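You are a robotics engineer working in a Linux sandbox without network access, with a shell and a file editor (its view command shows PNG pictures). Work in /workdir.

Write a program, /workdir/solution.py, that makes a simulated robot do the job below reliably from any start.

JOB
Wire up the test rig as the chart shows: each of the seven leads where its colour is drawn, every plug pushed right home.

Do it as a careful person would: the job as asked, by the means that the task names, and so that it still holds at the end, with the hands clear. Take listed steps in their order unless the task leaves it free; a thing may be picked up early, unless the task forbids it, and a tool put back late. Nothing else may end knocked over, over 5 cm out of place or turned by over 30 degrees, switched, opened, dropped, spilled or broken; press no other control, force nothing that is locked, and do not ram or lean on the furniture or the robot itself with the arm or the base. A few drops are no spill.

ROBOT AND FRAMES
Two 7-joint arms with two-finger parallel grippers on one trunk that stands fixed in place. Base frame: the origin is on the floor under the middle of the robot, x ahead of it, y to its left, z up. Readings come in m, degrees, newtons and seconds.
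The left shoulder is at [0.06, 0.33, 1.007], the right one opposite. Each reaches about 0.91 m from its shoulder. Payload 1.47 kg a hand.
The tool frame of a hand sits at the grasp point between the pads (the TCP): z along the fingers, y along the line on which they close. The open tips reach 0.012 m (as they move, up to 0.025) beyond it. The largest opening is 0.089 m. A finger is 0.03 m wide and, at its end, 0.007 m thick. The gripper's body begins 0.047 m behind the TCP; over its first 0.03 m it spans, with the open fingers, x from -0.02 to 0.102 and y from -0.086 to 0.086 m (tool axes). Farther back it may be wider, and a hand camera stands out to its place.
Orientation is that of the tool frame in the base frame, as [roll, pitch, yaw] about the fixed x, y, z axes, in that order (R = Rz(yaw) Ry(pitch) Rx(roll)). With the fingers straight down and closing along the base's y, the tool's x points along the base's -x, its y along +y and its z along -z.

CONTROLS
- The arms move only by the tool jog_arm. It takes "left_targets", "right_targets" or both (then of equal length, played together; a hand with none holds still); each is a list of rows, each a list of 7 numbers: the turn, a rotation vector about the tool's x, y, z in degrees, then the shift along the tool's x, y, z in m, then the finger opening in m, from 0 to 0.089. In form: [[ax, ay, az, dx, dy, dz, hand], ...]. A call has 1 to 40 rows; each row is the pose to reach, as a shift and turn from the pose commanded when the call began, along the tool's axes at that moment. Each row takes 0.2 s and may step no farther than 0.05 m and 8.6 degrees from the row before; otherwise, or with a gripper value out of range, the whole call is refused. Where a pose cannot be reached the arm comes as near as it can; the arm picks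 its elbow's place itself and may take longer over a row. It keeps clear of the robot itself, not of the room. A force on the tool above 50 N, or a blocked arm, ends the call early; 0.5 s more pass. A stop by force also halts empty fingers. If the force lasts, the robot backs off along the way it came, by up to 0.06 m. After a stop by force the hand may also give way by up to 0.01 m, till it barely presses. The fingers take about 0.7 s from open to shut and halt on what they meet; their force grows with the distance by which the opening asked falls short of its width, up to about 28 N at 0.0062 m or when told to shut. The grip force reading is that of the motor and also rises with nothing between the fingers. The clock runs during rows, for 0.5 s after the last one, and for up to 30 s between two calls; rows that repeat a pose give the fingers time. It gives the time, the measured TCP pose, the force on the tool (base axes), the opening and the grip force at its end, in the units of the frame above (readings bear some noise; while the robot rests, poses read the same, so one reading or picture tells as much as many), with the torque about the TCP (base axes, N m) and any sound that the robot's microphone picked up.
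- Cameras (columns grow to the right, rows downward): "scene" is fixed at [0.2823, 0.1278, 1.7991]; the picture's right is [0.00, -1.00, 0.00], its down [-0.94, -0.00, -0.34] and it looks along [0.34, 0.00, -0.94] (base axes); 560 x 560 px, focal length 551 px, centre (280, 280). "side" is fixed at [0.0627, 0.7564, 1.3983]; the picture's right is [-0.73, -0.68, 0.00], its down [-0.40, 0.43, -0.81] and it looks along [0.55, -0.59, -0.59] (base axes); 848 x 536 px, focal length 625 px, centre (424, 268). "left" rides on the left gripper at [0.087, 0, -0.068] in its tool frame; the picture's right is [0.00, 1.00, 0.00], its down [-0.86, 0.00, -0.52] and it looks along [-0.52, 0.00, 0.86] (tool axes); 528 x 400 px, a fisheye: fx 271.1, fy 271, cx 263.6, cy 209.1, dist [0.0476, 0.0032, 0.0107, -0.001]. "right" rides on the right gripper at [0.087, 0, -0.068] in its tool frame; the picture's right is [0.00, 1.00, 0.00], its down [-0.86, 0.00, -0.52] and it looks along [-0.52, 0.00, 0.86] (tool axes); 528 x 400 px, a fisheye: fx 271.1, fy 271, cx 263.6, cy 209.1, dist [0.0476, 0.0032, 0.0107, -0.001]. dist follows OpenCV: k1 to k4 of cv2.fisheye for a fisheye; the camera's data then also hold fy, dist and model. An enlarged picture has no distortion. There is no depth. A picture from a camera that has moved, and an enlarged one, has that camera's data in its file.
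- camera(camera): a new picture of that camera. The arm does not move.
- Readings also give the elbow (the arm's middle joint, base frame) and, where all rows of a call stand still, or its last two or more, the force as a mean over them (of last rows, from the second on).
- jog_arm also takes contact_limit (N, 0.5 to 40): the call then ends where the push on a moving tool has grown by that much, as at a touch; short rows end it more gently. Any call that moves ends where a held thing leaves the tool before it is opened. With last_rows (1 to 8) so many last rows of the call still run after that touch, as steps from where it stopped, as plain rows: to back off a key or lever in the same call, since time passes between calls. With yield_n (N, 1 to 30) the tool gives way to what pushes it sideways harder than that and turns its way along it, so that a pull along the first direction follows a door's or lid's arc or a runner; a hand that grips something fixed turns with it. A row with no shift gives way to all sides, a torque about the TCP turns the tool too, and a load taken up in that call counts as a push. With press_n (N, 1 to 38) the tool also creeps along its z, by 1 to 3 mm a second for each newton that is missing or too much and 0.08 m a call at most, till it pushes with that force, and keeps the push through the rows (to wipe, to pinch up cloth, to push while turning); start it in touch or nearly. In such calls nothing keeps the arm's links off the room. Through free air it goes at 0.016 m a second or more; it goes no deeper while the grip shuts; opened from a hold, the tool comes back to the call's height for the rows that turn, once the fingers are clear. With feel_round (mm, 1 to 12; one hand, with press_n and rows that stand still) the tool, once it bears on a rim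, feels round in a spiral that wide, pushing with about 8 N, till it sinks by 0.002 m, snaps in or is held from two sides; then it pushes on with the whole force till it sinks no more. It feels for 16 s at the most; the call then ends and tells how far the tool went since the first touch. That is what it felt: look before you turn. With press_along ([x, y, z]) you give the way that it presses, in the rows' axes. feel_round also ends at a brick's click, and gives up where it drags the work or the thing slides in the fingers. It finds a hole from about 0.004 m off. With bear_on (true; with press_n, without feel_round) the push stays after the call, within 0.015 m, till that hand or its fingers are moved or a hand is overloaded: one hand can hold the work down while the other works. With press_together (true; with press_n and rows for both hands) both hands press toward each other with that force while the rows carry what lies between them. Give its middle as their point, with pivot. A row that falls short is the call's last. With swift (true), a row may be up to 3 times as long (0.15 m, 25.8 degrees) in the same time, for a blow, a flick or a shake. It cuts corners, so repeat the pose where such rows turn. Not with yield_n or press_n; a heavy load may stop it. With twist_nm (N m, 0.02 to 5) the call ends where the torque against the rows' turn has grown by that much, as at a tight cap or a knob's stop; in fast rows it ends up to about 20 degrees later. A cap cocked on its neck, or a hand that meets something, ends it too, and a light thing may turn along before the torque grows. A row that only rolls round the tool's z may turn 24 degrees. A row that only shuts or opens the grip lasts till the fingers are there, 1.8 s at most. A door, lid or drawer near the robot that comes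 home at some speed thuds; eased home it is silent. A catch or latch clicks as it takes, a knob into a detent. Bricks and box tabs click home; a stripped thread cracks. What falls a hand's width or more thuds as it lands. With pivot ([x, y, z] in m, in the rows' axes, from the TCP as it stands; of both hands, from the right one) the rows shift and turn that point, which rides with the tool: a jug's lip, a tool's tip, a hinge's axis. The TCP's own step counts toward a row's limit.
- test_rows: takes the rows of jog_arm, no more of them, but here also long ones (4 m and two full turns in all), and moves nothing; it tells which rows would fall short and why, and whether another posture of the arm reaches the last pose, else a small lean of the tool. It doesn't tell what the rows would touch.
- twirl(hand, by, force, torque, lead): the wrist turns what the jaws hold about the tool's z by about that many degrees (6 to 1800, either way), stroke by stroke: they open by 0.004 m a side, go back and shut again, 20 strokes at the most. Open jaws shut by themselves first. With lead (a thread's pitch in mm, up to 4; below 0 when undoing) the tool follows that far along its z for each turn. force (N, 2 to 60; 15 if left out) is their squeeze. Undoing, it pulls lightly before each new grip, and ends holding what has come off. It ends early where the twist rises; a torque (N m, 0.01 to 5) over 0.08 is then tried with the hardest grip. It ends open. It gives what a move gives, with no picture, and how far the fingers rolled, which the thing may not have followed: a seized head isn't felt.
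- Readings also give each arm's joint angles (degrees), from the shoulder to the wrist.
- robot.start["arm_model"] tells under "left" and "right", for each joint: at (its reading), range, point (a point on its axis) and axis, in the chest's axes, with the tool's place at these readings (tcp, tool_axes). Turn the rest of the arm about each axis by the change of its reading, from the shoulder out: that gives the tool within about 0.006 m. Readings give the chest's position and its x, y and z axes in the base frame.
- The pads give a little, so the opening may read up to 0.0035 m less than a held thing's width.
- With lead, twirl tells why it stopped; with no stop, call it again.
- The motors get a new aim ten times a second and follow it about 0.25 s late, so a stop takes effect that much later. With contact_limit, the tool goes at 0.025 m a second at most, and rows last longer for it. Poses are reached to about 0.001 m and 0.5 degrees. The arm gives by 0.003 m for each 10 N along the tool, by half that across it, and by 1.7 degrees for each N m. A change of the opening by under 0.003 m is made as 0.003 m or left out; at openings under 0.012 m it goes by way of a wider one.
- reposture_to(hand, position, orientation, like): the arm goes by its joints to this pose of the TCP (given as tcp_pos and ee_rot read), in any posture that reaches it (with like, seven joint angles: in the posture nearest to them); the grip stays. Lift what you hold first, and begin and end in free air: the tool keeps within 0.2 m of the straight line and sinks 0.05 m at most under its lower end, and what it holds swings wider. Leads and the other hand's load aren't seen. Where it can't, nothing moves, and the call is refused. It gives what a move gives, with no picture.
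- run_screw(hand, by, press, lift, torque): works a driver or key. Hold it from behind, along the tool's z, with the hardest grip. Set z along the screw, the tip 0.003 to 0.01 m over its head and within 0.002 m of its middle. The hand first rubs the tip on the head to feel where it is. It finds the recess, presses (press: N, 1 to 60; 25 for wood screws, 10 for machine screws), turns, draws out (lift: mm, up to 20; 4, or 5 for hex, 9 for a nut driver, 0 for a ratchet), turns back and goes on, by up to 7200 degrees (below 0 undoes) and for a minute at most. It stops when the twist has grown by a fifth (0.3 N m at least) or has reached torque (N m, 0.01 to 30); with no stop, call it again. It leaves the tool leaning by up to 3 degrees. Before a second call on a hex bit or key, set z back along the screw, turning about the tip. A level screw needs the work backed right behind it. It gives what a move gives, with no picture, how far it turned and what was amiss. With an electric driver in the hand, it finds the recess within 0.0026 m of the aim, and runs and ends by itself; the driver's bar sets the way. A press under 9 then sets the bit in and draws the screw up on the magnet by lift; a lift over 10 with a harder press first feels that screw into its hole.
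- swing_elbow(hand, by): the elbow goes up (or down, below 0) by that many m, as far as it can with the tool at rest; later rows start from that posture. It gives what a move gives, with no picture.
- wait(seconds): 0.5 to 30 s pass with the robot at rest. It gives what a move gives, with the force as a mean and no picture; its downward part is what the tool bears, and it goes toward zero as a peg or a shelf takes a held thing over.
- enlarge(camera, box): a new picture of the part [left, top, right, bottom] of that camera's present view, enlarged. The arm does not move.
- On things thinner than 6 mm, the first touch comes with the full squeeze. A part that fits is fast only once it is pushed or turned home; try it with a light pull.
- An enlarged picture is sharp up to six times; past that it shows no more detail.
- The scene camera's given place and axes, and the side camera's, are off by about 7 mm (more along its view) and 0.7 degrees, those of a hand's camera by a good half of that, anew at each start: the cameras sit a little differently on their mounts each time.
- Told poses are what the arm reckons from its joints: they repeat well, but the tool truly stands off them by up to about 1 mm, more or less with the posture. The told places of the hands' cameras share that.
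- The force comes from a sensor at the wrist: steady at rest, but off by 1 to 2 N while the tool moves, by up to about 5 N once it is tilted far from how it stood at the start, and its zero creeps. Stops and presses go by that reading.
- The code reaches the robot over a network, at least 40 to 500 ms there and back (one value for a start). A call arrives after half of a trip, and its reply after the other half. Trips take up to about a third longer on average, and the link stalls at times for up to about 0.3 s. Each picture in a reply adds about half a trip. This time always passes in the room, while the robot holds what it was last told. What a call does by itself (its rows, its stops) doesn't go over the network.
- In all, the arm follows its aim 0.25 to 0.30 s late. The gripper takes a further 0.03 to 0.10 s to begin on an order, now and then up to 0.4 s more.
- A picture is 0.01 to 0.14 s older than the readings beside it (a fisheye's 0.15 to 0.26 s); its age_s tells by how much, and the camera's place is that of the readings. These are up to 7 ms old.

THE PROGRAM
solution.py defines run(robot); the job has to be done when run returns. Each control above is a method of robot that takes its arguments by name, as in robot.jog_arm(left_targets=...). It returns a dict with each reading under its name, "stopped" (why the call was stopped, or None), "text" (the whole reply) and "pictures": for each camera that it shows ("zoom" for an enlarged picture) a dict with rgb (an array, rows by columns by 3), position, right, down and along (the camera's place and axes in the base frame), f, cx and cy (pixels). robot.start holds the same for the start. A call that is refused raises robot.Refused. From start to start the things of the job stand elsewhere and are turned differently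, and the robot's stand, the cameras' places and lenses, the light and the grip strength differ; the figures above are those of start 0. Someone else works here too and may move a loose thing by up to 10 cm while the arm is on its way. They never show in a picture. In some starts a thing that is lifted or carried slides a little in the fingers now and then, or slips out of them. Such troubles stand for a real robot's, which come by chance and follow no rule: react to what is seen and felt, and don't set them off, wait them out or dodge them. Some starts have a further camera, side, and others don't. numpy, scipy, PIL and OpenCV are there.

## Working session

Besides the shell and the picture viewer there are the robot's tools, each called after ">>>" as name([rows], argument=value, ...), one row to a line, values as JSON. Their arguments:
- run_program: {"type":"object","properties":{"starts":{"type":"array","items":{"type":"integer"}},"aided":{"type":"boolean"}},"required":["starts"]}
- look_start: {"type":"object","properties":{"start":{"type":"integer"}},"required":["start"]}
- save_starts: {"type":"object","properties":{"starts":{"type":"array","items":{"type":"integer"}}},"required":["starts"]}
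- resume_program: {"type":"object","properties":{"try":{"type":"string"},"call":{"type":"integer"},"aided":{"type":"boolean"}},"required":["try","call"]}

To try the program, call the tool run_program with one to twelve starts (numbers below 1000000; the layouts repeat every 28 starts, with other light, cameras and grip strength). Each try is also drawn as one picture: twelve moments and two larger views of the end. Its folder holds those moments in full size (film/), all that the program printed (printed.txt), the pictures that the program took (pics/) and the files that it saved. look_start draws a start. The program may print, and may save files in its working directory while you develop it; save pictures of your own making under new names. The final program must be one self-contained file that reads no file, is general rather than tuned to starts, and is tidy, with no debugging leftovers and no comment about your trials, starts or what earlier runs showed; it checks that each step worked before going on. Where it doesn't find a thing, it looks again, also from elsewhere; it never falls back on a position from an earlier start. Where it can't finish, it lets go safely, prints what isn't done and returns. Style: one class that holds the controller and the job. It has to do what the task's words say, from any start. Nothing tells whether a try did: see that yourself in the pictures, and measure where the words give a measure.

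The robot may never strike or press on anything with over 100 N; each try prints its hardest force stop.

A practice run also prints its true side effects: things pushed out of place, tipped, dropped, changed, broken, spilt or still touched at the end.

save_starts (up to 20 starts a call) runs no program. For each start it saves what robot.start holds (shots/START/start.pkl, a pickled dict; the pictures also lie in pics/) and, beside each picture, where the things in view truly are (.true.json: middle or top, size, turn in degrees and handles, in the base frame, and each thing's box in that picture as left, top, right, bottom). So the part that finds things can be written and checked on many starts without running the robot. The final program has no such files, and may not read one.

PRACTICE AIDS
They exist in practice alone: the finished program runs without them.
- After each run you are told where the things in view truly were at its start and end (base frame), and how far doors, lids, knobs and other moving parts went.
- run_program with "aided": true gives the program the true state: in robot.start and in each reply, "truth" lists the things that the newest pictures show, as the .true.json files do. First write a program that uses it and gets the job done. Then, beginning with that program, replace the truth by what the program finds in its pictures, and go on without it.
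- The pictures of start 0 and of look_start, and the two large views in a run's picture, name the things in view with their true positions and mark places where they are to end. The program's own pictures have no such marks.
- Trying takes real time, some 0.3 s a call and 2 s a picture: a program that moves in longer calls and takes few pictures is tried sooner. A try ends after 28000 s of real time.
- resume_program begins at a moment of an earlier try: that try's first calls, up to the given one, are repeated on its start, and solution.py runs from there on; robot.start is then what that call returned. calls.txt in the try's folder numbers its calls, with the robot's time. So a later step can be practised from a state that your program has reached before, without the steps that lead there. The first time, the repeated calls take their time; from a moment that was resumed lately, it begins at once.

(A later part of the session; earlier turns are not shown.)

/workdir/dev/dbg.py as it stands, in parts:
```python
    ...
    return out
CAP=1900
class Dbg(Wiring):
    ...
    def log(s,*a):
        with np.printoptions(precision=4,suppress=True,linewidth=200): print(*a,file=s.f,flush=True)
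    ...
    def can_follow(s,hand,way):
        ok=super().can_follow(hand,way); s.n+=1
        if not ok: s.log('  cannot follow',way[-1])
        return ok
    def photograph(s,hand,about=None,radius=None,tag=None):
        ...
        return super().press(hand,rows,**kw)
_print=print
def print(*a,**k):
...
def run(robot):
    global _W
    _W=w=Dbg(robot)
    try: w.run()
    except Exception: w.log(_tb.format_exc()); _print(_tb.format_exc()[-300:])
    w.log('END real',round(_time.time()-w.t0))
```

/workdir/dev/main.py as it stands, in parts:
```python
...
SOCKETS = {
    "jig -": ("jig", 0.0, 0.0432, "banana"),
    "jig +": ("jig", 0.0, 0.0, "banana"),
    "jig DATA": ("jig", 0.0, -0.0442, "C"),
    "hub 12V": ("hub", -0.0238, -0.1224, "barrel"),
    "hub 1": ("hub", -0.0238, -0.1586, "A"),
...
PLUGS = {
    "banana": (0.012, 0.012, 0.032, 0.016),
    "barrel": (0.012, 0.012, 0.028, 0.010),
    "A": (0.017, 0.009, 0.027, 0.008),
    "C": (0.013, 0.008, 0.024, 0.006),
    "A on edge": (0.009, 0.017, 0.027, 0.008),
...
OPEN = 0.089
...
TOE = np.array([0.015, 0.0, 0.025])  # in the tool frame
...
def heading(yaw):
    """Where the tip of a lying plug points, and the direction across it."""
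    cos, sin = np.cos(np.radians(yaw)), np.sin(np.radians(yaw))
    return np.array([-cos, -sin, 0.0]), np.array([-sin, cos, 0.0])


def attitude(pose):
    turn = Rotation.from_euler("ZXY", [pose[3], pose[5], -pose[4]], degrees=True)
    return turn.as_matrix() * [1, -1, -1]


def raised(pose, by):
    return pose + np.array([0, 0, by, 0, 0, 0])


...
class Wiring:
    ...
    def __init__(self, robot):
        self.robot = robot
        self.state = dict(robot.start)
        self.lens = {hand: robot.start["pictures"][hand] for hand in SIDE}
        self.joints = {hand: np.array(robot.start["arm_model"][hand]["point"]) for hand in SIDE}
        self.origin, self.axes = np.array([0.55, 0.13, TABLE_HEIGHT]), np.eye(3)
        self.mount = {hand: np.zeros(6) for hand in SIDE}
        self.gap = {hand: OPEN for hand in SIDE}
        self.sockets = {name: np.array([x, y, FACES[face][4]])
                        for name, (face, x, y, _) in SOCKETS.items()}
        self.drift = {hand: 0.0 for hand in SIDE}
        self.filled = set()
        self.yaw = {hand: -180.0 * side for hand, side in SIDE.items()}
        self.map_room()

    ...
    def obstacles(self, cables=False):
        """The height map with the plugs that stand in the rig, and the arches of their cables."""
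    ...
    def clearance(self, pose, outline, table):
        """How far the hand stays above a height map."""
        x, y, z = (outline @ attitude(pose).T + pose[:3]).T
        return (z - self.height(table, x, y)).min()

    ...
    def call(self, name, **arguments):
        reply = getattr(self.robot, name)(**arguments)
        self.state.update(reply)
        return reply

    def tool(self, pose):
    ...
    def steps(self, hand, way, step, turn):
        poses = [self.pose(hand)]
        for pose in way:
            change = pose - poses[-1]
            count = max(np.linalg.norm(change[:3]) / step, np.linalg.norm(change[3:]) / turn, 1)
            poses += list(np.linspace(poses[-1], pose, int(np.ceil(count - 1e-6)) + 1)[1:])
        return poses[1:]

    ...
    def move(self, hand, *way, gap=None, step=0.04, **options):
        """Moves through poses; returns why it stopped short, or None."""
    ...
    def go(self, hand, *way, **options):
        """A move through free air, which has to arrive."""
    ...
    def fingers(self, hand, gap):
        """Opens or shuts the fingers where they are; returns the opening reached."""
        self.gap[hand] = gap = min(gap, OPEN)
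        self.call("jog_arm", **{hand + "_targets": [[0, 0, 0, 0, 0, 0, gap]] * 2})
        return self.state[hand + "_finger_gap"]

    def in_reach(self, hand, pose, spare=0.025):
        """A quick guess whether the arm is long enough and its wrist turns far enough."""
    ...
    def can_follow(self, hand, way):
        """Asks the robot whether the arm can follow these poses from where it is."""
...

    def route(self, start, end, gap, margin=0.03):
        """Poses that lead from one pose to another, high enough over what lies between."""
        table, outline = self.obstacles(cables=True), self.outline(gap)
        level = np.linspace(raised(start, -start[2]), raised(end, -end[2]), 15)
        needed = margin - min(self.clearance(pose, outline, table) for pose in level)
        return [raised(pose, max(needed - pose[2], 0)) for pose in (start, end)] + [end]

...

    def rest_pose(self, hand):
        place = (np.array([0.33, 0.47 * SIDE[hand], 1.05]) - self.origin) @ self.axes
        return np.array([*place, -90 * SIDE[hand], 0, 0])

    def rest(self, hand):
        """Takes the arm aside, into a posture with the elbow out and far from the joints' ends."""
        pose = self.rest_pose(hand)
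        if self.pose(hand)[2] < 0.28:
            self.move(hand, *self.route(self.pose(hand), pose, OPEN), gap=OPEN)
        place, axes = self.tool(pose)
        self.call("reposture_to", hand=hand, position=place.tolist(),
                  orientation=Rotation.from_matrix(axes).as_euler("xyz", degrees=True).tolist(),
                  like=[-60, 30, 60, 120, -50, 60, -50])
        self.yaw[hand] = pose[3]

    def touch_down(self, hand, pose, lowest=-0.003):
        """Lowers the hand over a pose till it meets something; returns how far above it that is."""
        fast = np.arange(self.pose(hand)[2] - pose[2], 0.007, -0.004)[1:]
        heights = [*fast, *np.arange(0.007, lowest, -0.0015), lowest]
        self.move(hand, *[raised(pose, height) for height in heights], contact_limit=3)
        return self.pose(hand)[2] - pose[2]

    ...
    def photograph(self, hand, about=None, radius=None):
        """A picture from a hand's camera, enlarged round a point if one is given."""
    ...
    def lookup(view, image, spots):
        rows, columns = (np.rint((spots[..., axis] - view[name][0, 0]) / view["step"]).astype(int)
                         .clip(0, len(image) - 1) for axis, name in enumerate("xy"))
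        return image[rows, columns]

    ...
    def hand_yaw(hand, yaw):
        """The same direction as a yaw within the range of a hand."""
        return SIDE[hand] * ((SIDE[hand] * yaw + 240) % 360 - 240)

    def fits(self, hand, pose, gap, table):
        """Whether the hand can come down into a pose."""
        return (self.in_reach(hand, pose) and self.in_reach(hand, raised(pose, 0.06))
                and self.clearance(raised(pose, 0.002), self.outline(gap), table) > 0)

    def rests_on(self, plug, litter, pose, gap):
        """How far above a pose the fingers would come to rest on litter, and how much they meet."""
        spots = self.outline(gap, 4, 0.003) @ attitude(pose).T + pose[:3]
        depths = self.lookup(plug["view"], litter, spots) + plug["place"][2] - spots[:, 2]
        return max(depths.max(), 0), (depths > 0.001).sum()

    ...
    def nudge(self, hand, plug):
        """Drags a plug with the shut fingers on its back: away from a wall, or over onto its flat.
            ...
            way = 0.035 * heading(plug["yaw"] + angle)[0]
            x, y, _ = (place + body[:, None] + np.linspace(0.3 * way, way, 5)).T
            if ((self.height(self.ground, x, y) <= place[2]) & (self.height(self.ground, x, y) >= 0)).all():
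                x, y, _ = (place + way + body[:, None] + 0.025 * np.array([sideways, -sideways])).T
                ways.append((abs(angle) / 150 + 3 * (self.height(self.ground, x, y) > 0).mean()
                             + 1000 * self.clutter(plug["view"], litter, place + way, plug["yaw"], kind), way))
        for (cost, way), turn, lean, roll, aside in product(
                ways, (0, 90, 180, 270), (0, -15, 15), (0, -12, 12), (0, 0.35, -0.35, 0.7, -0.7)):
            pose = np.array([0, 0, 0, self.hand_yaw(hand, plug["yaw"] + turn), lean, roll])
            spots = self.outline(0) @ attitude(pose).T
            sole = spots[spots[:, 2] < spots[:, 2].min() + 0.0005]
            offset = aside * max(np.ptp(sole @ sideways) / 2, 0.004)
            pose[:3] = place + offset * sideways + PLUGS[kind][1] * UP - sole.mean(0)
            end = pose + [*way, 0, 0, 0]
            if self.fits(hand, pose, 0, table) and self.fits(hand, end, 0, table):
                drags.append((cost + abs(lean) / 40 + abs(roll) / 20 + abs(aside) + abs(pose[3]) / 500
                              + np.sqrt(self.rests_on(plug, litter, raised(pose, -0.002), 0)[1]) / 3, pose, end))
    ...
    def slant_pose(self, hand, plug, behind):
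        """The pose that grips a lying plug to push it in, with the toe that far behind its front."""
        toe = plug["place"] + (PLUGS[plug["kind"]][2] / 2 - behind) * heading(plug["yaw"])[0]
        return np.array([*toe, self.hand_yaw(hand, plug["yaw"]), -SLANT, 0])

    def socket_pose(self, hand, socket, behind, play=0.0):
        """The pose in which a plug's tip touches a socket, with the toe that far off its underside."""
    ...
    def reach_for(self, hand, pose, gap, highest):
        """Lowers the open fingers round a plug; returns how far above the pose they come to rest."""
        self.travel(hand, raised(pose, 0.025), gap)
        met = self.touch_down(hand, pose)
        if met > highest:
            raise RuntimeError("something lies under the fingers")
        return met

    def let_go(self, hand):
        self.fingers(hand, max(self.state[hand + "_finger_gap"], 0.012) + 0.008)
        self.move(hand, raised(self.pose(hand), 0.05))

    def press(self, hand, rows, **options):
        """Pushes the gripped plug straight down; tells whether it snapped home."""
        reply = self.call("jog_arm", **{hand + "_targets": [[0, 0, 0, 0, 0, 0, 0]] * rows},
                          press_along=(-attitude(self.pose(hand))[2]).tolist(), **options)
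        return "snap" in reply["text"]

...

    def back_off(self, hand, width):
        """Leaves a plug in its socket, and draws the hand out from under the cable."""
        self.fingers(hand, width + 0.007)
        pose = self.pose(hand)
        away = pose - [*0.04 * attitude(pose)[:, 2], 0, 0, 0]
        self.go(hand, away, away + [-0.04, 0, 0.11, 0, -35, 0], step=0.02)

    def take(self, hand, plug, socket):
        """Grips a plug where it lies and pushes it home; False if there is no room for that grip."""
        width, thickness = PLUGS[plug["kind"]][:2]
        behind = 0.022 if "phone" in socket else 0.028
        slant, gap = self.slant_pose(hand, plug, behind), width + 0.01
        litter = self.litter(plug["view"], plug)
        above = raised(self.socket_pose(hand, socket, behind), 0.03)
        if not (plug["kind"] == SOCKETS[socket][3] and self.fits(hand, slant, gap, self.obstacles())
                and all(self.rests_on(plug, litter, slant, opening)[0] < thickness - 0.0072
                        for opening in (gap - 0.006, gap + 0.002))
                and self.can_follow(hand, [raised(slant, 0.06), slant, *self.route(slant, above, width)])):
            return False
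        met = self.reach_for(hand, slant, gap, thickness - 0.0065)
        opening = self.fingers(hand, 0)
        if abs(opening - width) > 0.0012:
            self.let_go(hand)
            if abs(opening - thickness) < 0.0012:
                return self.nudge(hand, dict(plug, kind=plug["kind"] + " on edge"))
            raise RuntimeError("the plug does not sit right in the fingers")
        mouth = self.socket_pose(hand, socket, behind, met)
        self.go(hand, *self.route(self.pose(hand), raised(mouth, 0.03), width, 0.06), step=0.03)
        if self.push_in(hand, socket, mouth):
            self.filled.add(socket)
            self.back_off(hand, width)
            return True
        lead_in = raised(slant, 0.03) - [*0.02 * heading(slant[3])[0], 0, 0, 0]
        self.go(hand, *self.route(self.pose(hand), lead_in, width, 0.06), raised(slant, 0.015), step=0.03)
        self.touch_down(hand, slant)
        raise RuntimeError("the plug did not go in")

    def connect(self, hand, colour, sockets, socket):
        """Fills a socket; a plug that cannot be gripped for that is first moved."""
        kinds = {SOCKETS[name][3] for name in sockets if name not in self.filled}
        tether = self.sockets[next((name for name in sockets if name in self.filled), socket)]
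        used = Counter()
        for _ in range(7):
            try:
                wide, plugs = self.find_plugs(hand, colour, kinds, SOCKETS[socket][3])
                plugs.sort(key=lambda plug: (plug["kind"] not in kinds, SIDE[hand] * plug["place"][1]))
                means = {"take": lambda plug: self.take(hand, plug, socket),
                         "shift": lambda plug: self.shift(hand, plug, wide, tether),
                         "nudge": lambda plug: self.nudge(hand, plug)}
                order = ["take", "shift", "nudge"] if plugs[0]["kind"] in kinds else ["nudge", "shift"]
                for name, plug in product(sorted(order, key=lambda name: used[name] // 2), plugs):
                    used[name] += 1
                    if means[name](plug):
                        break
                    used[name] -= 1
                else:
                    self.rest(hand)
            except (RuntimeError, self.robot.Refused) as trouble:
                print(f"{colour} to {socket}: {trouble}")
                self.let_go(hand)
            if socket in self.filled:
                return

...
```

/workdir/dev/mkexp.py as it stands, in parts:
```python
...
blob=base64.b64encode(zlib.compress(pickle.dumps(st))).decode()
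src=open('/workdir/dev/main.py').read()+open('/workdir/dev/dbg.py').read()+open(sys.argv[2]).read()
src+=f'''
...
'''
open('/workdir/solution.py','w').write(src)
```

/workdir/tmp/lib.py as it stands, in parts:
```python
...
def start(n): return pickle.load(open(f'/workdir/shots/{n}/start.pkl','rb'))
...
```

```bash
cd /workdir; cat runs/020_start0/log.txt | cut -c1-200
```

```text
  pic 22 exp
black plug [ -9. -34. -44.] 0
black plug [-109.   -2.  -78.] 0
red plug [ -5.   0. -28.] 1
red plug [ -79.  103. -115.] 76
yellow plug [-209.  174. -117.] 90
yellow plug [-208.  152. -117.] 90
grey plug [-170.  302. -117.] 90
grey plug [-149.  276. -117.] 90
white plug [ -84. -338. -119.] 90
white plug [ -94. -366. -119.] 90
END real 5
```

```bash
cd /workdir; cat > tmp/ed.py <<'E'
s=open('/workdir/dev/main.py').read()
def rep(a,b):
    global s
    assert s.count(a)>=1,a
    s=s.replace(a,b)
def between(a,b,new):
    global s
    i=s.index(a); j=s.index(b,i); s=s[:i]+new+s[j:]
def done():
    open('/workdir/dev/main.py','w').write(s)
    open('/workdir/solution.py','w').write(s+open('/workdir/dev/dbg.py').read())
    compile(s,'m','exec')
E
python - <<'E'
import sys; sys.path.insert(0,'tmp')
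d=open('dev/dbg.py').read()
d=d.replace('''        ok=super().can_follow(hand,way); s.n+=1
        if not ok: s.log('  cannot follow',way[-1])
''','''        tr=s.robot.test_rows; txt=['refused']
        class R:
            Refused=s.robot.Refused
            def test_rows(_,**k):
                r=tr(**k); txt[0]=r['text']; return r
        real,s.robot=s.robot,R()
        try: ok=super().can_follow(hand,way)
        finally: s.robot=real
        s.n+=1
        if not ok: s.log('  cannot follow',np.round(way[-1],2),txt[0][txt[0].find('(row'):][:70])
''')
i=d.index('    def press(');j=d.index('_print=print')
d=d[:i]+'''    def push_in(s,hand,*a):
        p=s.pose(hand); s.photograph(hand,p[:3]+[-0.006,0,-0.02],0.07,tag='hover')
        for t in s.truth or []:
            c=(np.array(t['centre'])-s.origin)@s.axes if 'plug' in t['name'] else 9
            if np.linalg.norm(c-p[:3])<0.04: s.log('  held',np.round((c-p[:3])*1e3,1),t['tilt'])
        return super().push_in(hand,*a)
'''+d[j:]
d=d.replace("_print(_tb.format_exc()[-300:])","_print(_tb.format_exc()[-60:])")
open('dev/dbg.py','w').write(d)
from ed import *
between('    def route(','    def rest_pose','''    def route(self, hand, start, end, gap):
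        """Poses that lead from one pose to another, within reach and high over what lies between."""
        table, outline = self.obstacles(cables=True), self.outline(gap)
        for lean in (-90, 0, 20, 40):
            tops = [np.array([*pose[:2], 0, pose[3], max(pose[4], lean), pose[5]]) for pose in (start, end)]
            needed = 0.045 - min(self.clearance(pose, outline, table) for pose in np.linspace(*tops, 15))
            tops[0][2], tops[1][2] = max(needed, start[2]), max(needed, end[2])
            if all(self.in_reach(hand, pose, 0.015) for pose in np.linspace(*tops, 5)):
                break
        up, down = (raised(pose, min(top[2] - pose[2], 0.05)) for pose, top in zip((start, end), tops))
        return [up, *tops, down, end]

    def travel(self, hand, end, gap=OPEN):
        way = self.route(hand, self.pose(hand), end, max(gap, self.gap[hand]))
        if self.pose(hand)[2] < 0.05 and gap != self.gap[hand]:
            self.go(hand, way.pop(0))
        self.go(hand, *way, gap=gap)

''')
rep('self.route(self.pose(hand), pose, OPEN)','self.route(hand, self.pose(hand), pose, OPEN)')
rep('''            count = max(np.linalg.norm(change[:3]) / step, np.linalg.norm(change[3:]) / turn, 1)
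            poses += list(np.linspace(poses[-1], pose, int(np.ceil(count - 1e-6)) + 1)[1:])
        return poses[1:]''','''            count = max(np.linalg.norm(change[:3]) / step, np.linalg.norm(change[3:]) / turn)
            poses += list(np.linspace(poses[-1], pose, int(np.ceil(count - 1e-6)) + 1)[1:])
        return poses[1:] or poses''')
rep('''pose = np.array([0, 0, 0, self.hand_yaw(hand, plug["yaw"] + turn), lean, roll])''','''pose = np.array([0, 0, 0, self.hand_yaw(hand, plug["yaw"] + turn), lean, roll], float)''')
rep('''        self.state.update(reply)
''','''        self.state.update(reply)
        self.snapped |= "snap" in reply["text"]
''')
rep('''        self.filled = set()
''','''        self.filled = set()
        self.snapped = False
''')
between('    def press(','    def back_off','''    def press(self, hand, tip, rows, **options):
        """Pushes the gripped plug down, with the hand giving way about its tip."""
        self.call("jog_arm", **{hand + "_targets": [[0, 0, 0, 0, 0, 0, 0]] * rows}, pivot=tip.tolist(),
                  press_along=(-attitude(self.pose(hand))[2]).tolist(), **options)

    def push_in(self, hand, socket, mouth):
        """Pushes the gripped plug home from over its socket; tells whether it snapped in."""
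        width, _, _, length = PLUGS[SOCKETS[socket][3]]
        tip = TOE + (self.sockets[socket] - mouth[:3]) @ attitude(mouth)
        self.snapped = False
        for spiral in (6, 10):
            if self.move(hand, raised(mouth, 0.013), step=0.008):
                break
            self.press(hand, tip, 3, press_n=24, feel_round=spiral)
            for options in (dict(press_n=27, feel_round=2), dict(press_n=28, yield_n=2)):
                pose = self.pose(hand)
                if (self.snapped or not self.holds(hand, width) or mouth[2] - pose[2] < 0.3 * length
                        or np.linalg.norm((pose - mouth)[:2]) > 0.007):
                    break
                if self.clearance(pose, self.outline(width, 2), self.ground) < 0.0012:
                    self.fingers(hand, width + 0.003)
                    self.move(hand, raised(pose, 0.004))
                    self.fingers(hand, 0)
                self.press(hand, tip, 8, **options)
            if self.snapped or not self.holds(hand, width):
                break
            self.move(hand, raised(self.pose(hand), mouth[2] + 0.013 - self.pose(hand)[2]), step=0.005)
        return self.snapped

    def holds(self, hand, width):
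        return abs(self.state[hand + "_finger_gap"] - width) < 0.002

''')
between('    def take(','    def connect','''    def take(self, hand, plug, socket, fussy):
        """Grips a plug where it lies and pushes it home; False if there is no room for that grip.

        A fussy hand leaves a plug that touches another lead, since it may not lie level.
        """
        width, thickness, length, _ = PLUGS[plug["kind"]]
        behind = 0.022 if "phone" in socket else 0.028
        slant, gap = self.slant_pose(hand, plug, behind), width + 0.01
        litter = self.litter(plug["view"], plug)
        forward, sideways = heading(plug["yaw"])
        flanks = plug["place"] + np.array([along * forward + side * (width / 2 + 0.003) * sideways
                                           for along in np.linspace(-0.6, 0.5, 24) * length for side in (1, -1)])
        above = raised(self.socket_pose(hand, socket, behind), 0.03)
        if not (plug["kind"] == SOCKETS[socket][3] and self.fits(hand, slant, gap, self.obstacles())
                and not (fussy and self.lookup(plug["view"], litter, flanks).any())
                and all(self.rests_on(plug, litter, slant, opening)[0] < (0.002 if fussy else thickness - 0.007)
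                        for opening in (gap - 0.006, gap + 0.002))
                and self.can_follow(hand, [raised(slant, 0.06), slant, *self.route(hand, slant, above, width)])):
            return False
        met = self.reach_for(hand, slant, gap, thickness - 0.0065)
        opening = self.fingers(hand, 0)
        if abs(opening - width) > 0.0012:
            self.let_go(hand)
            if abs(opening - thickness) < 0.0012:
                return self.nudge(hand, dict(plug, kind=plug["kind"] + " on edge"))
            raise RuntimeError("the plug does not sit right in the fingers")
        mouth = self.socket_pose(hand, socket, behind, met)
        stopped = self.move(hand, *self.route(hand, self.pose(hand), raised(mouth, 0.03), width), step=0.03)
        if not stopped and self.push_in(hand, socket, mouth):
            self.filled.add(socket)
            self.back_off(hand, width)
            return True
        if self.holds(hand, width):
            lead_in = raised(slant, 0.03) - [*0.02 * forward, 0, 0, 0]
            self.go(hand, *self.route(hand, self.pose(hand), lead_in, width), raised(slant, 0.015), step=0.03)
            self.touch_down(hand, slant)
        raise RuntimeError(stopped or "the plug did not go in")

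''')
rep('''lambda plug: self.take(hand, plug, socket),''','''lambda plug: self.take(hand, plug, socket, not used["shift"]),''')
done()
E
sed -i 's/^CAP=1900/CAP=1500/' solution.py
```

```text
(no output)
```

>>> run_program(starts=[0,1,2,3,4,5], aided=true)

```text
start 0: the program ran to its end; ended at 990 s after 410 calls; force stops 0; side effects: tr white lead a is still touched; picture: runs/021_start0/film.png
truly, at the start (base frame, m): black lead middle [0.658, 0.296, 0.753]; black plug middle [0.53, 0.311, 0.756], turned -89.0 degrees; black plug middle [0.531, 0.277, 0.756], turned -89.0 degrees; red lead middle [0.707, 0.357, 0.753]; red plug middle [0.59, 0.383, 0.756], turned -72.0 degrees; red plug middle [0.601, 0.351, 0.756], turned -72.0 degrees; yellow lead middle [0.596, 0.415, 0.753]; yellow plug middle [0.468, 0.393, 0.756], turned -73.0 degrees; yellow plug middle [0.478, 0.36, 0.756], turned -73.0 degrees; grey lead middle [0.625, 0.576, 0.753]; grey plug middle [0.506, 0.529, 0.756], turned -51.0 degrees; grey plug middle [0.527, 0.503, 0.756], turned -51.0 degrees; white lead middle [0.702, -0.17, 0.754]; white plug middle [0.592, -0.111, 0.754], turned -106.0 degrees; white plug middle [0.582, -0.139, 0.754], turned -111.0 degrees; blue lead middle [0.716, -0.179, 0.754]
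truly, at the end (base frame, m): black lead middle [0.662, 0.238, 0.837]; black plug middle [0.667, 0.193, 0.829], turned -179.0 degrees; black plug middle [0.567, 0.225, 0.795], turned -89.0 degrees; red lead middle [0.685, 0.314, 0.803]; red plug middle [0.595, 0.381, 0.758], turned 131.0 degrees; red plug middle [0.667, 0.228, 0.83], turned -90.0 degrees; yellow lead middle [0.668, 0.159, 0.845]; yellow plug middle [0.667, 0.069, 0.803], turned -179.0 degrees; yellow plug middle [0.567, 0.182, 0.795], turned -90.0 degrees; grey lead middle [0.599, 0.165, 0.87]; grey plug middle [0.543, 0.06, 0.794], turned -179.0 degrees; grey plug middle [0.667, 0.158, 0.83], turned -92.0 degrees; white lead middle [0.57, -0.006, 0.8]; white plug middle [0.493, -0.15, 0.757], turned 13.0 degrees; white plug middle [0.567, 0.138, 0.795], turned -91.0 degrees; blue lead middle [0.587, -0.049, 0.787]
            ^^^^^^^^^^^^^^^^^^^^^^^^^^
KeyError: 'time cap'

start 1: the program ran to its end; ended at 975 s after 484 calls; force stops 0; side effects: none; picture: runs/021_start1/film.png
truly, at the start (base frame, m): black lead middle [0.607, 0.377, 0.753]; black plug middle [0.479, 0.355, 0.756], turned -73.0 degrees; black plug middle [0.489, 0.323, 0.756], turned -73.0 degrees; red lead middle [0.678, 0.469, 0.754]; red plug middle [0.549, 0.458, 0.756], turned -79.0 degrees; red plug middle [0.556, 0.425, 0.756], turned -78.0 degrees; yellow lead middle [0.572, 0.465, 0.753]; yellow plug middle [0.443, 0.46, 0.756], turned -80.0 degrees; yellow plug middle [0.448, 0.427, 0.756], turned -80.0 degrees; grey lead middle [0.695, 0.613, 0.753]; grey plug middle [0.57, 0.6, 0.756], turned -76.0 degrees; grey plug middle [0.578, 0.567, 0.756], turned -76.0 degrees; white lead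 middle [0.594, -0.075, 0.752]; white plug middle [0.47, -0.055, 0.754], turned -91.0 degrees; white plug middle [0.469, -0.089, 0.754], turned -91.0 degrees; blue lead middle [0.616, -0.158, 0.752]
truly, at the end (base frame, m): black lead middle [0.612, 0.286, 0.834]; black plug middle [0.517, 0.275, 0.795], turned -89.0 degrees; black plug middle [0.617, 0.243, 0.829], turned -90.0 degrees; red lead middle [0.684, 0.217, 0.875]; red plug middle [0.617, 0.157, 0.803], turned -180.0 degrees; red plug middle [0.617, 0.278, 0.829], turned -90.0 degrees; yellow lead middle [0.612, 0.211, 0.873]; yellow plug middle [0.617, 0.119, 0.803], turned 180.0 degrees; yellow plug middle [0.517, 0.232, 0.795], turned -90.0 degrees; grey lead middle [0.573, 0.213, 0.869]; grey plug middle [0.493, 0.11, 0.794], turned -180.0 degrees; grey plug middle [0.617, 0.208, 0.83], turned -90.0 degrees; white lead middle [0.551, 0.113, 0.894]; white plug middle [0.493, 0.074, 0.794], turned 90.0 degrees; white plug middle [0.517, 0.188, 0.795], turned -92.0 degrees; blue lead middle [0.613, -0.157, 0.752]
            ^^^^^^^^^^^^^^^^^^^^^^^^^^
KeyError: 'time cap'

start 2: the program ran to its end; ended at 1029 s after 450 calls; force stops 0; side effects: tr yellow lead a is still touched; picture: runs/021_start2/film.png
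truly, at the start (base frame, m): black lead middle [0.762, 0.334, 0.754]; black plug middle [0.634, 0.315, 0.756], turned -74.0 degrees; black plug middle [0.644, 0.282, 0.756], turned -74.0 degrees; red lead middle [0.664, 0.348, 0.757]; red plug middle [0.538, 0.371, 0.756], turned -95.0 degrees; red plug middle [0.535, 0.337, 0.756], turned -95.0 degrees; yellow lead middle [0.741, 0.401, 0.753]; yellow plug middle [0.621, 0.45, 0.756], turned -104.0 degrees; yellow plug middle [0.613, 0.417, 0.756], turned -104.0 degrees; grey lead middle [0.745, 0.547, 0.753]; grey plug middle [0.62, 0.531, 0.756], turned -75.0 degrees; grey plug middle [0.629, 0.498, 0.756], turned -75.0 degrees; white lead middle [0.731, -0.154, 0.752]; white plug middle [0.622, -0.091, 0.754], turned -112.0 degrees; white plug middle [0.609, -0.123, 0.754], turned -112.0 degrees; blue lead middle [0.641, -0.09, 0.759]
truly, at the end (base frame, m): black lead middle [0.629, 0.222, 0.789]; black plug middle [0.595, 0.278, 0.766], turned 29.0 degrees; black plug middle [0.506, 0.26, 0.757], turned 102.0 degrees; red lead middle [0.778, 0.168, 0.886]; red plug middle [0.717, 0.107, 0.803], turned -180.0 degrees; red plug middle [0.717, 0.228, 0.829], turned -90.0 degrees; yellow lead middle [0.637, 0.278, 0.796]; yellow plug middle [0.553, 0.406, 0.756], turned 15.0 degrees; yellow plug middle [0.617, 0.182, 0.795], turned 90.0 degrees; grey lead middle [0.745, 0.547, 0.753]; grey plug middle [0.62, 0.531, 0.756], turned -75.0 degrees; grey plug middle [0.629, 0.498, 0.756], turned -75.0 degrees; white lead middle [0.731, -0.154, 0.752]; white plug middle [0.622, -0.091, 0.754], turned -112.0 degrees; white plug middle [0.609, -0.123, 0.754], turned -112.0 degrees; blue lead middle [0.641, -0.09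, 0.759]
            ^^^^^^^^^^^^^^^^^^^^^^^^^^
KeyError: 'time cap'

start 3: the program ran to its end; ended at 934 s after 432 calls; force stops 2, the hardest at 50 N; side effects: tr blue lead a is still touched; picture: runs/021_start3/film.png
truly, at the start (base frame, m): black lead middle [0.647, 0.22, 0.753]; black plug middle [0.518, 0.205, 0.756], turned -76.0 degrees; black plug middle [0.527, 0.172, 0.756], turned -76.0 degrees; red lead middle [0.627, 0.261, 0.753]; red plug middle [0.518, 0.29, 0.756], turned -122.0 degrees; red plug middle [0.5, 0.261, 0.756], turned -122.0 degrees; yellow lead middle [0.546, 0.354, 0.753]; yellow plug middle [0.419, 0.377, 0.756], turned -93.0 degrees; yellow plug middle [0.418, 0.343, 0.756], turned -93.0 degrees; grey lead middle [0.635, 0.481, 0.753]; grey plug middle [0.51, 0.455, 0.756], turned -64.0 degrees; grey plug middle [0.525, 0.425, 0.756], turned -64.0 degrees; white lead middle [0.592, -0.204, 0.752]; white plug middle [0.466, -0.22, 0.754], turned -62.0 degrees; white plug middle [0.482, -0.25, 0.754], turned -62.0 degrees; blue lead middle [0.455, -0.228, 0.757]
truly, at the end (base frame, m): black lead middle [0.523, 0.063, 0.825]; black plug middle [0.467, 0.125, 0.795], turned -89.0 degrees; black plug middle [0.567, 0.093, 0.829], turned -89.0 degrees; red lead middle [0.632, 0.06, 0.873]; red plug middle [0.567, 0.007, 0.803], turned -89.0 degrees; red plug middle [0.567, 0.128, 0.829], turned -90.0 degrees; yellow lead middle [0.562, 0.06, 0.874]; yellow plug middle [0.567, -0.031, 0.803], turned -179.0 degrees; yellow plug middle [0.467, 0.082, 0.795], turned -90.0 degrees; grey lead middle [0.543, -0.037, 0.878]; grey plug middle [0.443, -0.04, 0.794], turned -179.0 degrees; grey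 plug middle [0.567, 0.058, 0.831], turned -90.0 degrees; white lead middle [0.49, -0.082, 0.813]; white plug middle [0.485, -0.233, 0.759], turned 7.0 degrees; white plug middle [0.467, 0.036, 0.797], turned -93.0 degrees; blue lead middle [0.471, -0.136, 0.819]
            ^^^^^^^^^^^^^^^^^^^^^^^^^^
KeyError: 'time cap'

start 4: the program ran to its end; ended at 725 s after 1517 calls; force stops 0; side effects: none; picture: runs/021_start4/film.png
truly, at the start (base frame, m): black lead middle [0.599, 0.291, 0.753]; black plug middle [0.477, 0.327, 0.756], turned -103.0 degrees; black plug middle [0.469, 0.294, 0.756], turned -103.0 degrees; red lead middle [0.502, 0.312, 0.755]; red plug middle [0.375, 0.312, 0.756], turned -84.0 degrees; red plug middle [0.378, 0.278, 0.756], turned -84.0 degrees; yellow lead middle [0.605, 0.389, 0.753]; yellow plug middle [0.493, 0.455, 0.756], turned -113.0 degrees; yellow plug middle [0.48, 0.423, 0.756], turned -113.0 degrees; grey lead middle [0.61, 0.474, 0.753]; grey plug middle [0.502, 0.539, 0.756], turned -113.0 degrees; grey plug middle [0.488, 0.507, 0.756], turned -113.0 degrees; white lead middle [0.475, -0.077, 0.759]; white plug middle [0.343, -0.087, 0.754], turned -76.0 degrees; white plug middle [0.367, -0.104, 0.754], turned -77.0 degrees; blue lead middle [0.558, -0.213, 0.752]
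truly, at the end (base frame, m): black lead middle [0.528, 0.272, 0.788]; black plug middle [0.467, 0.225, 0.795], turned -91.0 degrees; black plug middle [0.433, 0.377, 0.756], turned -155.0 degrees; red lead middle [0.498, 0.29, 0.765]; red plug middle [0.373, 0.311, 0.756], turned -88.0 degrees; red plug middle [0.374, 0.283, 0.756], turned -98.0 degrees; yellow lead middle [0.605, 0.389, 0.753]; yellow plug middle [0.493, 0.455, 0.756], turned -113.0 degrees; yellow plug middle [0.48, 0.423, 0.756], turned -113.0 degrees; grey lead middle [0.61, 0.474, 0.753]; grey plug middle [0.502, 0.539, 0.756], turned -113.0 degrees; grey plug middle [0.488, 0.507, 0.756], turned -113.0 degrees; white lead middle [0.475, -0.077, 0.759]; white plug middle [0.343, -0.087, 0.754], turned -76.0 degrees; white plug middle [0.367, -0.104, 0.754], turned -77.0 degrees; blue lead middle [0.558, -0.213, 0.752]
            ^^^^^^^^^^^^^^^^^^^^^^^^^^
KeyError: 'time cap'

start 5: the program ran to its end; ended at 814 s after 358 calls; force stops 0; side effects: none; picture: runs/021_start5/film.png
truly, at the start (base frame, m): black lead middle [0.708, 0.189, 0.753]; black plug middle [0.58, 0.203, 0.756], turned -89.0 degrees; black plug middle [0.58, 0.169, 0.756], turned -89.0 degrees; red lead middle [0.625, 0.293, 0.753]; red plug middle [0.497, 0.3, 0.756], turned -84.0 degrees; red plug middle [0.501, 0.266, 0.756], turned -84.0 degrees; yellow lead middle [0.707, 0.308, 0.753]; yellow plug middle [0.581, 0.338, 0.756], turned -95.0 degrees; yellow plug middle [0.578, 0.304, 0.756], turned -95.0 degrees; grey lead middle [0.71, 0.433, 0.753]; grey plug middle [0.584, 0.429, 0.756], turned -80.0 degrees; grey plug middle [0.59, 0.395, 0.756], turned -80.0 degrees;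 white lead middle [0.713, -0.193, 0.756]; white plug middle [0.587, -0.196, 0.754], turned -60.0 degrees; white plug middle [0.603, -0.226, 0.754], turned -60.0 degrees; blue lead middle [0.664, -0.255, 0.752]
truly, at the end (base frame, m): black lead middle [0.663, 0.09, 0.842]; black plug middle [0.567, 0.125, 0.795], turned -90.0 degrees; black plug middle [0.667, 0.094, 0.831], turned 2.0 degrees; red lead middle [0.733, 0.074, 0.862]; red plug middle [0.667, 0.007, 0.803], turned 179.0 degrees; red plug middle [0.667, 0.128, 0.829], turned -89.0 degrees; yellow lead middle [0.669, 0.053, 0.857]; yellow plug middle [0.667, -0.031, 0.803], turned -180.0 degrees; yellow plug middle [0.567, 0.082, 0.795], turned -89.0 degrees; grey lead middle [0.592, 0.064, 0.872]; grey plug middle [0.543, -0.04, 0.794], turned -180.0 degrees; grey plug middle [0.667, 0.058, 0.83], turned -89.0 degrees; white lead middle [0.525, -0.035, 0.813]; white plug middle [0.543, -0.076, 0.793], turned -90.0 degrees; white plug middle [0.566, 0.038, 0.795], turned -91.0 degrees; blue lead middle [0.663, -0.144, 0.869]
All leads are plugged in.
```

```bash
cd /workdir; ls; ls runs | tail -20; wc -l dev/main.py dev/dbg.py; cat tmp/ev.sh; cat tmp/lg.sh; cat tmp/ed.py
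```

```text
dev
pics
runs
shots
solution.py
start0
tmp
012_start4
013_start2
014_start2
015_start0
015_start1
015_start2
015_start4
016_start4
017_start0
017_start1
017_start4
018_start1
019_start1
020_start0
021_start0
021_start1
021_start2
021_start3
021_start4
021_start5
  960 dev/main.py
   80 dev/dbg.py
 1040 total
#!/bin/bash
# ev.sh file [from to]: compact event view
W=400 /workdir/tmp/lg.sh "$1" ${2:-1} ${3:-\$} | grep -v -E 'aim<|let_go|back_off|pic [0-9]* (find_plugs|hover|survey)|rest<|reach_for<|^RIG' | sed -E 's/stops so far.*//; s/ t=[0-9]+//; s/<[a-z_]+//; s/  +/ /g; s/gap=/g/; s/, /,/g; s/^( detect (\([^)]*\) ?){1,2}).*/\1/' | cut -c1-${W:-140}
#!/bin/bash
# lg.sh file [from to]
sed -e 's/ q=\[[^]]*\]//' -e 's/stopped in row [0-9]* ([a-z]* hand): //' -e 's/; the commanded pose.*//' -e 's/; the comm.*//' -e 's/the [a-z]* tool went since the first touch/went/' -e 's/the force on the tool changed by as much as was asked.*/TOUCH/' -e 's/it sank and bears again, or is held from two sides/SANK/' "$1" | sed -n "${2:-1},${3:-\$}p" | cut -c1-${W:-200}
s=open('/workdir/dev/main.py').read()
def rep(a,b):
    global s
    assert s.count(a)>=1,a
    s=s.replace(a,b)
def between(a,b,new):
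    global s
    i=s.index(a); j=s.index(b,i); s=s[:i]+new+s[j:]
def done():
    open('/workdir/dev/main.py','w').write(s)
    open('/workdir/solution.py','w').write(s+open('/workdir/dev/dbg.py').read())
    compile(s,'m','exec')
```

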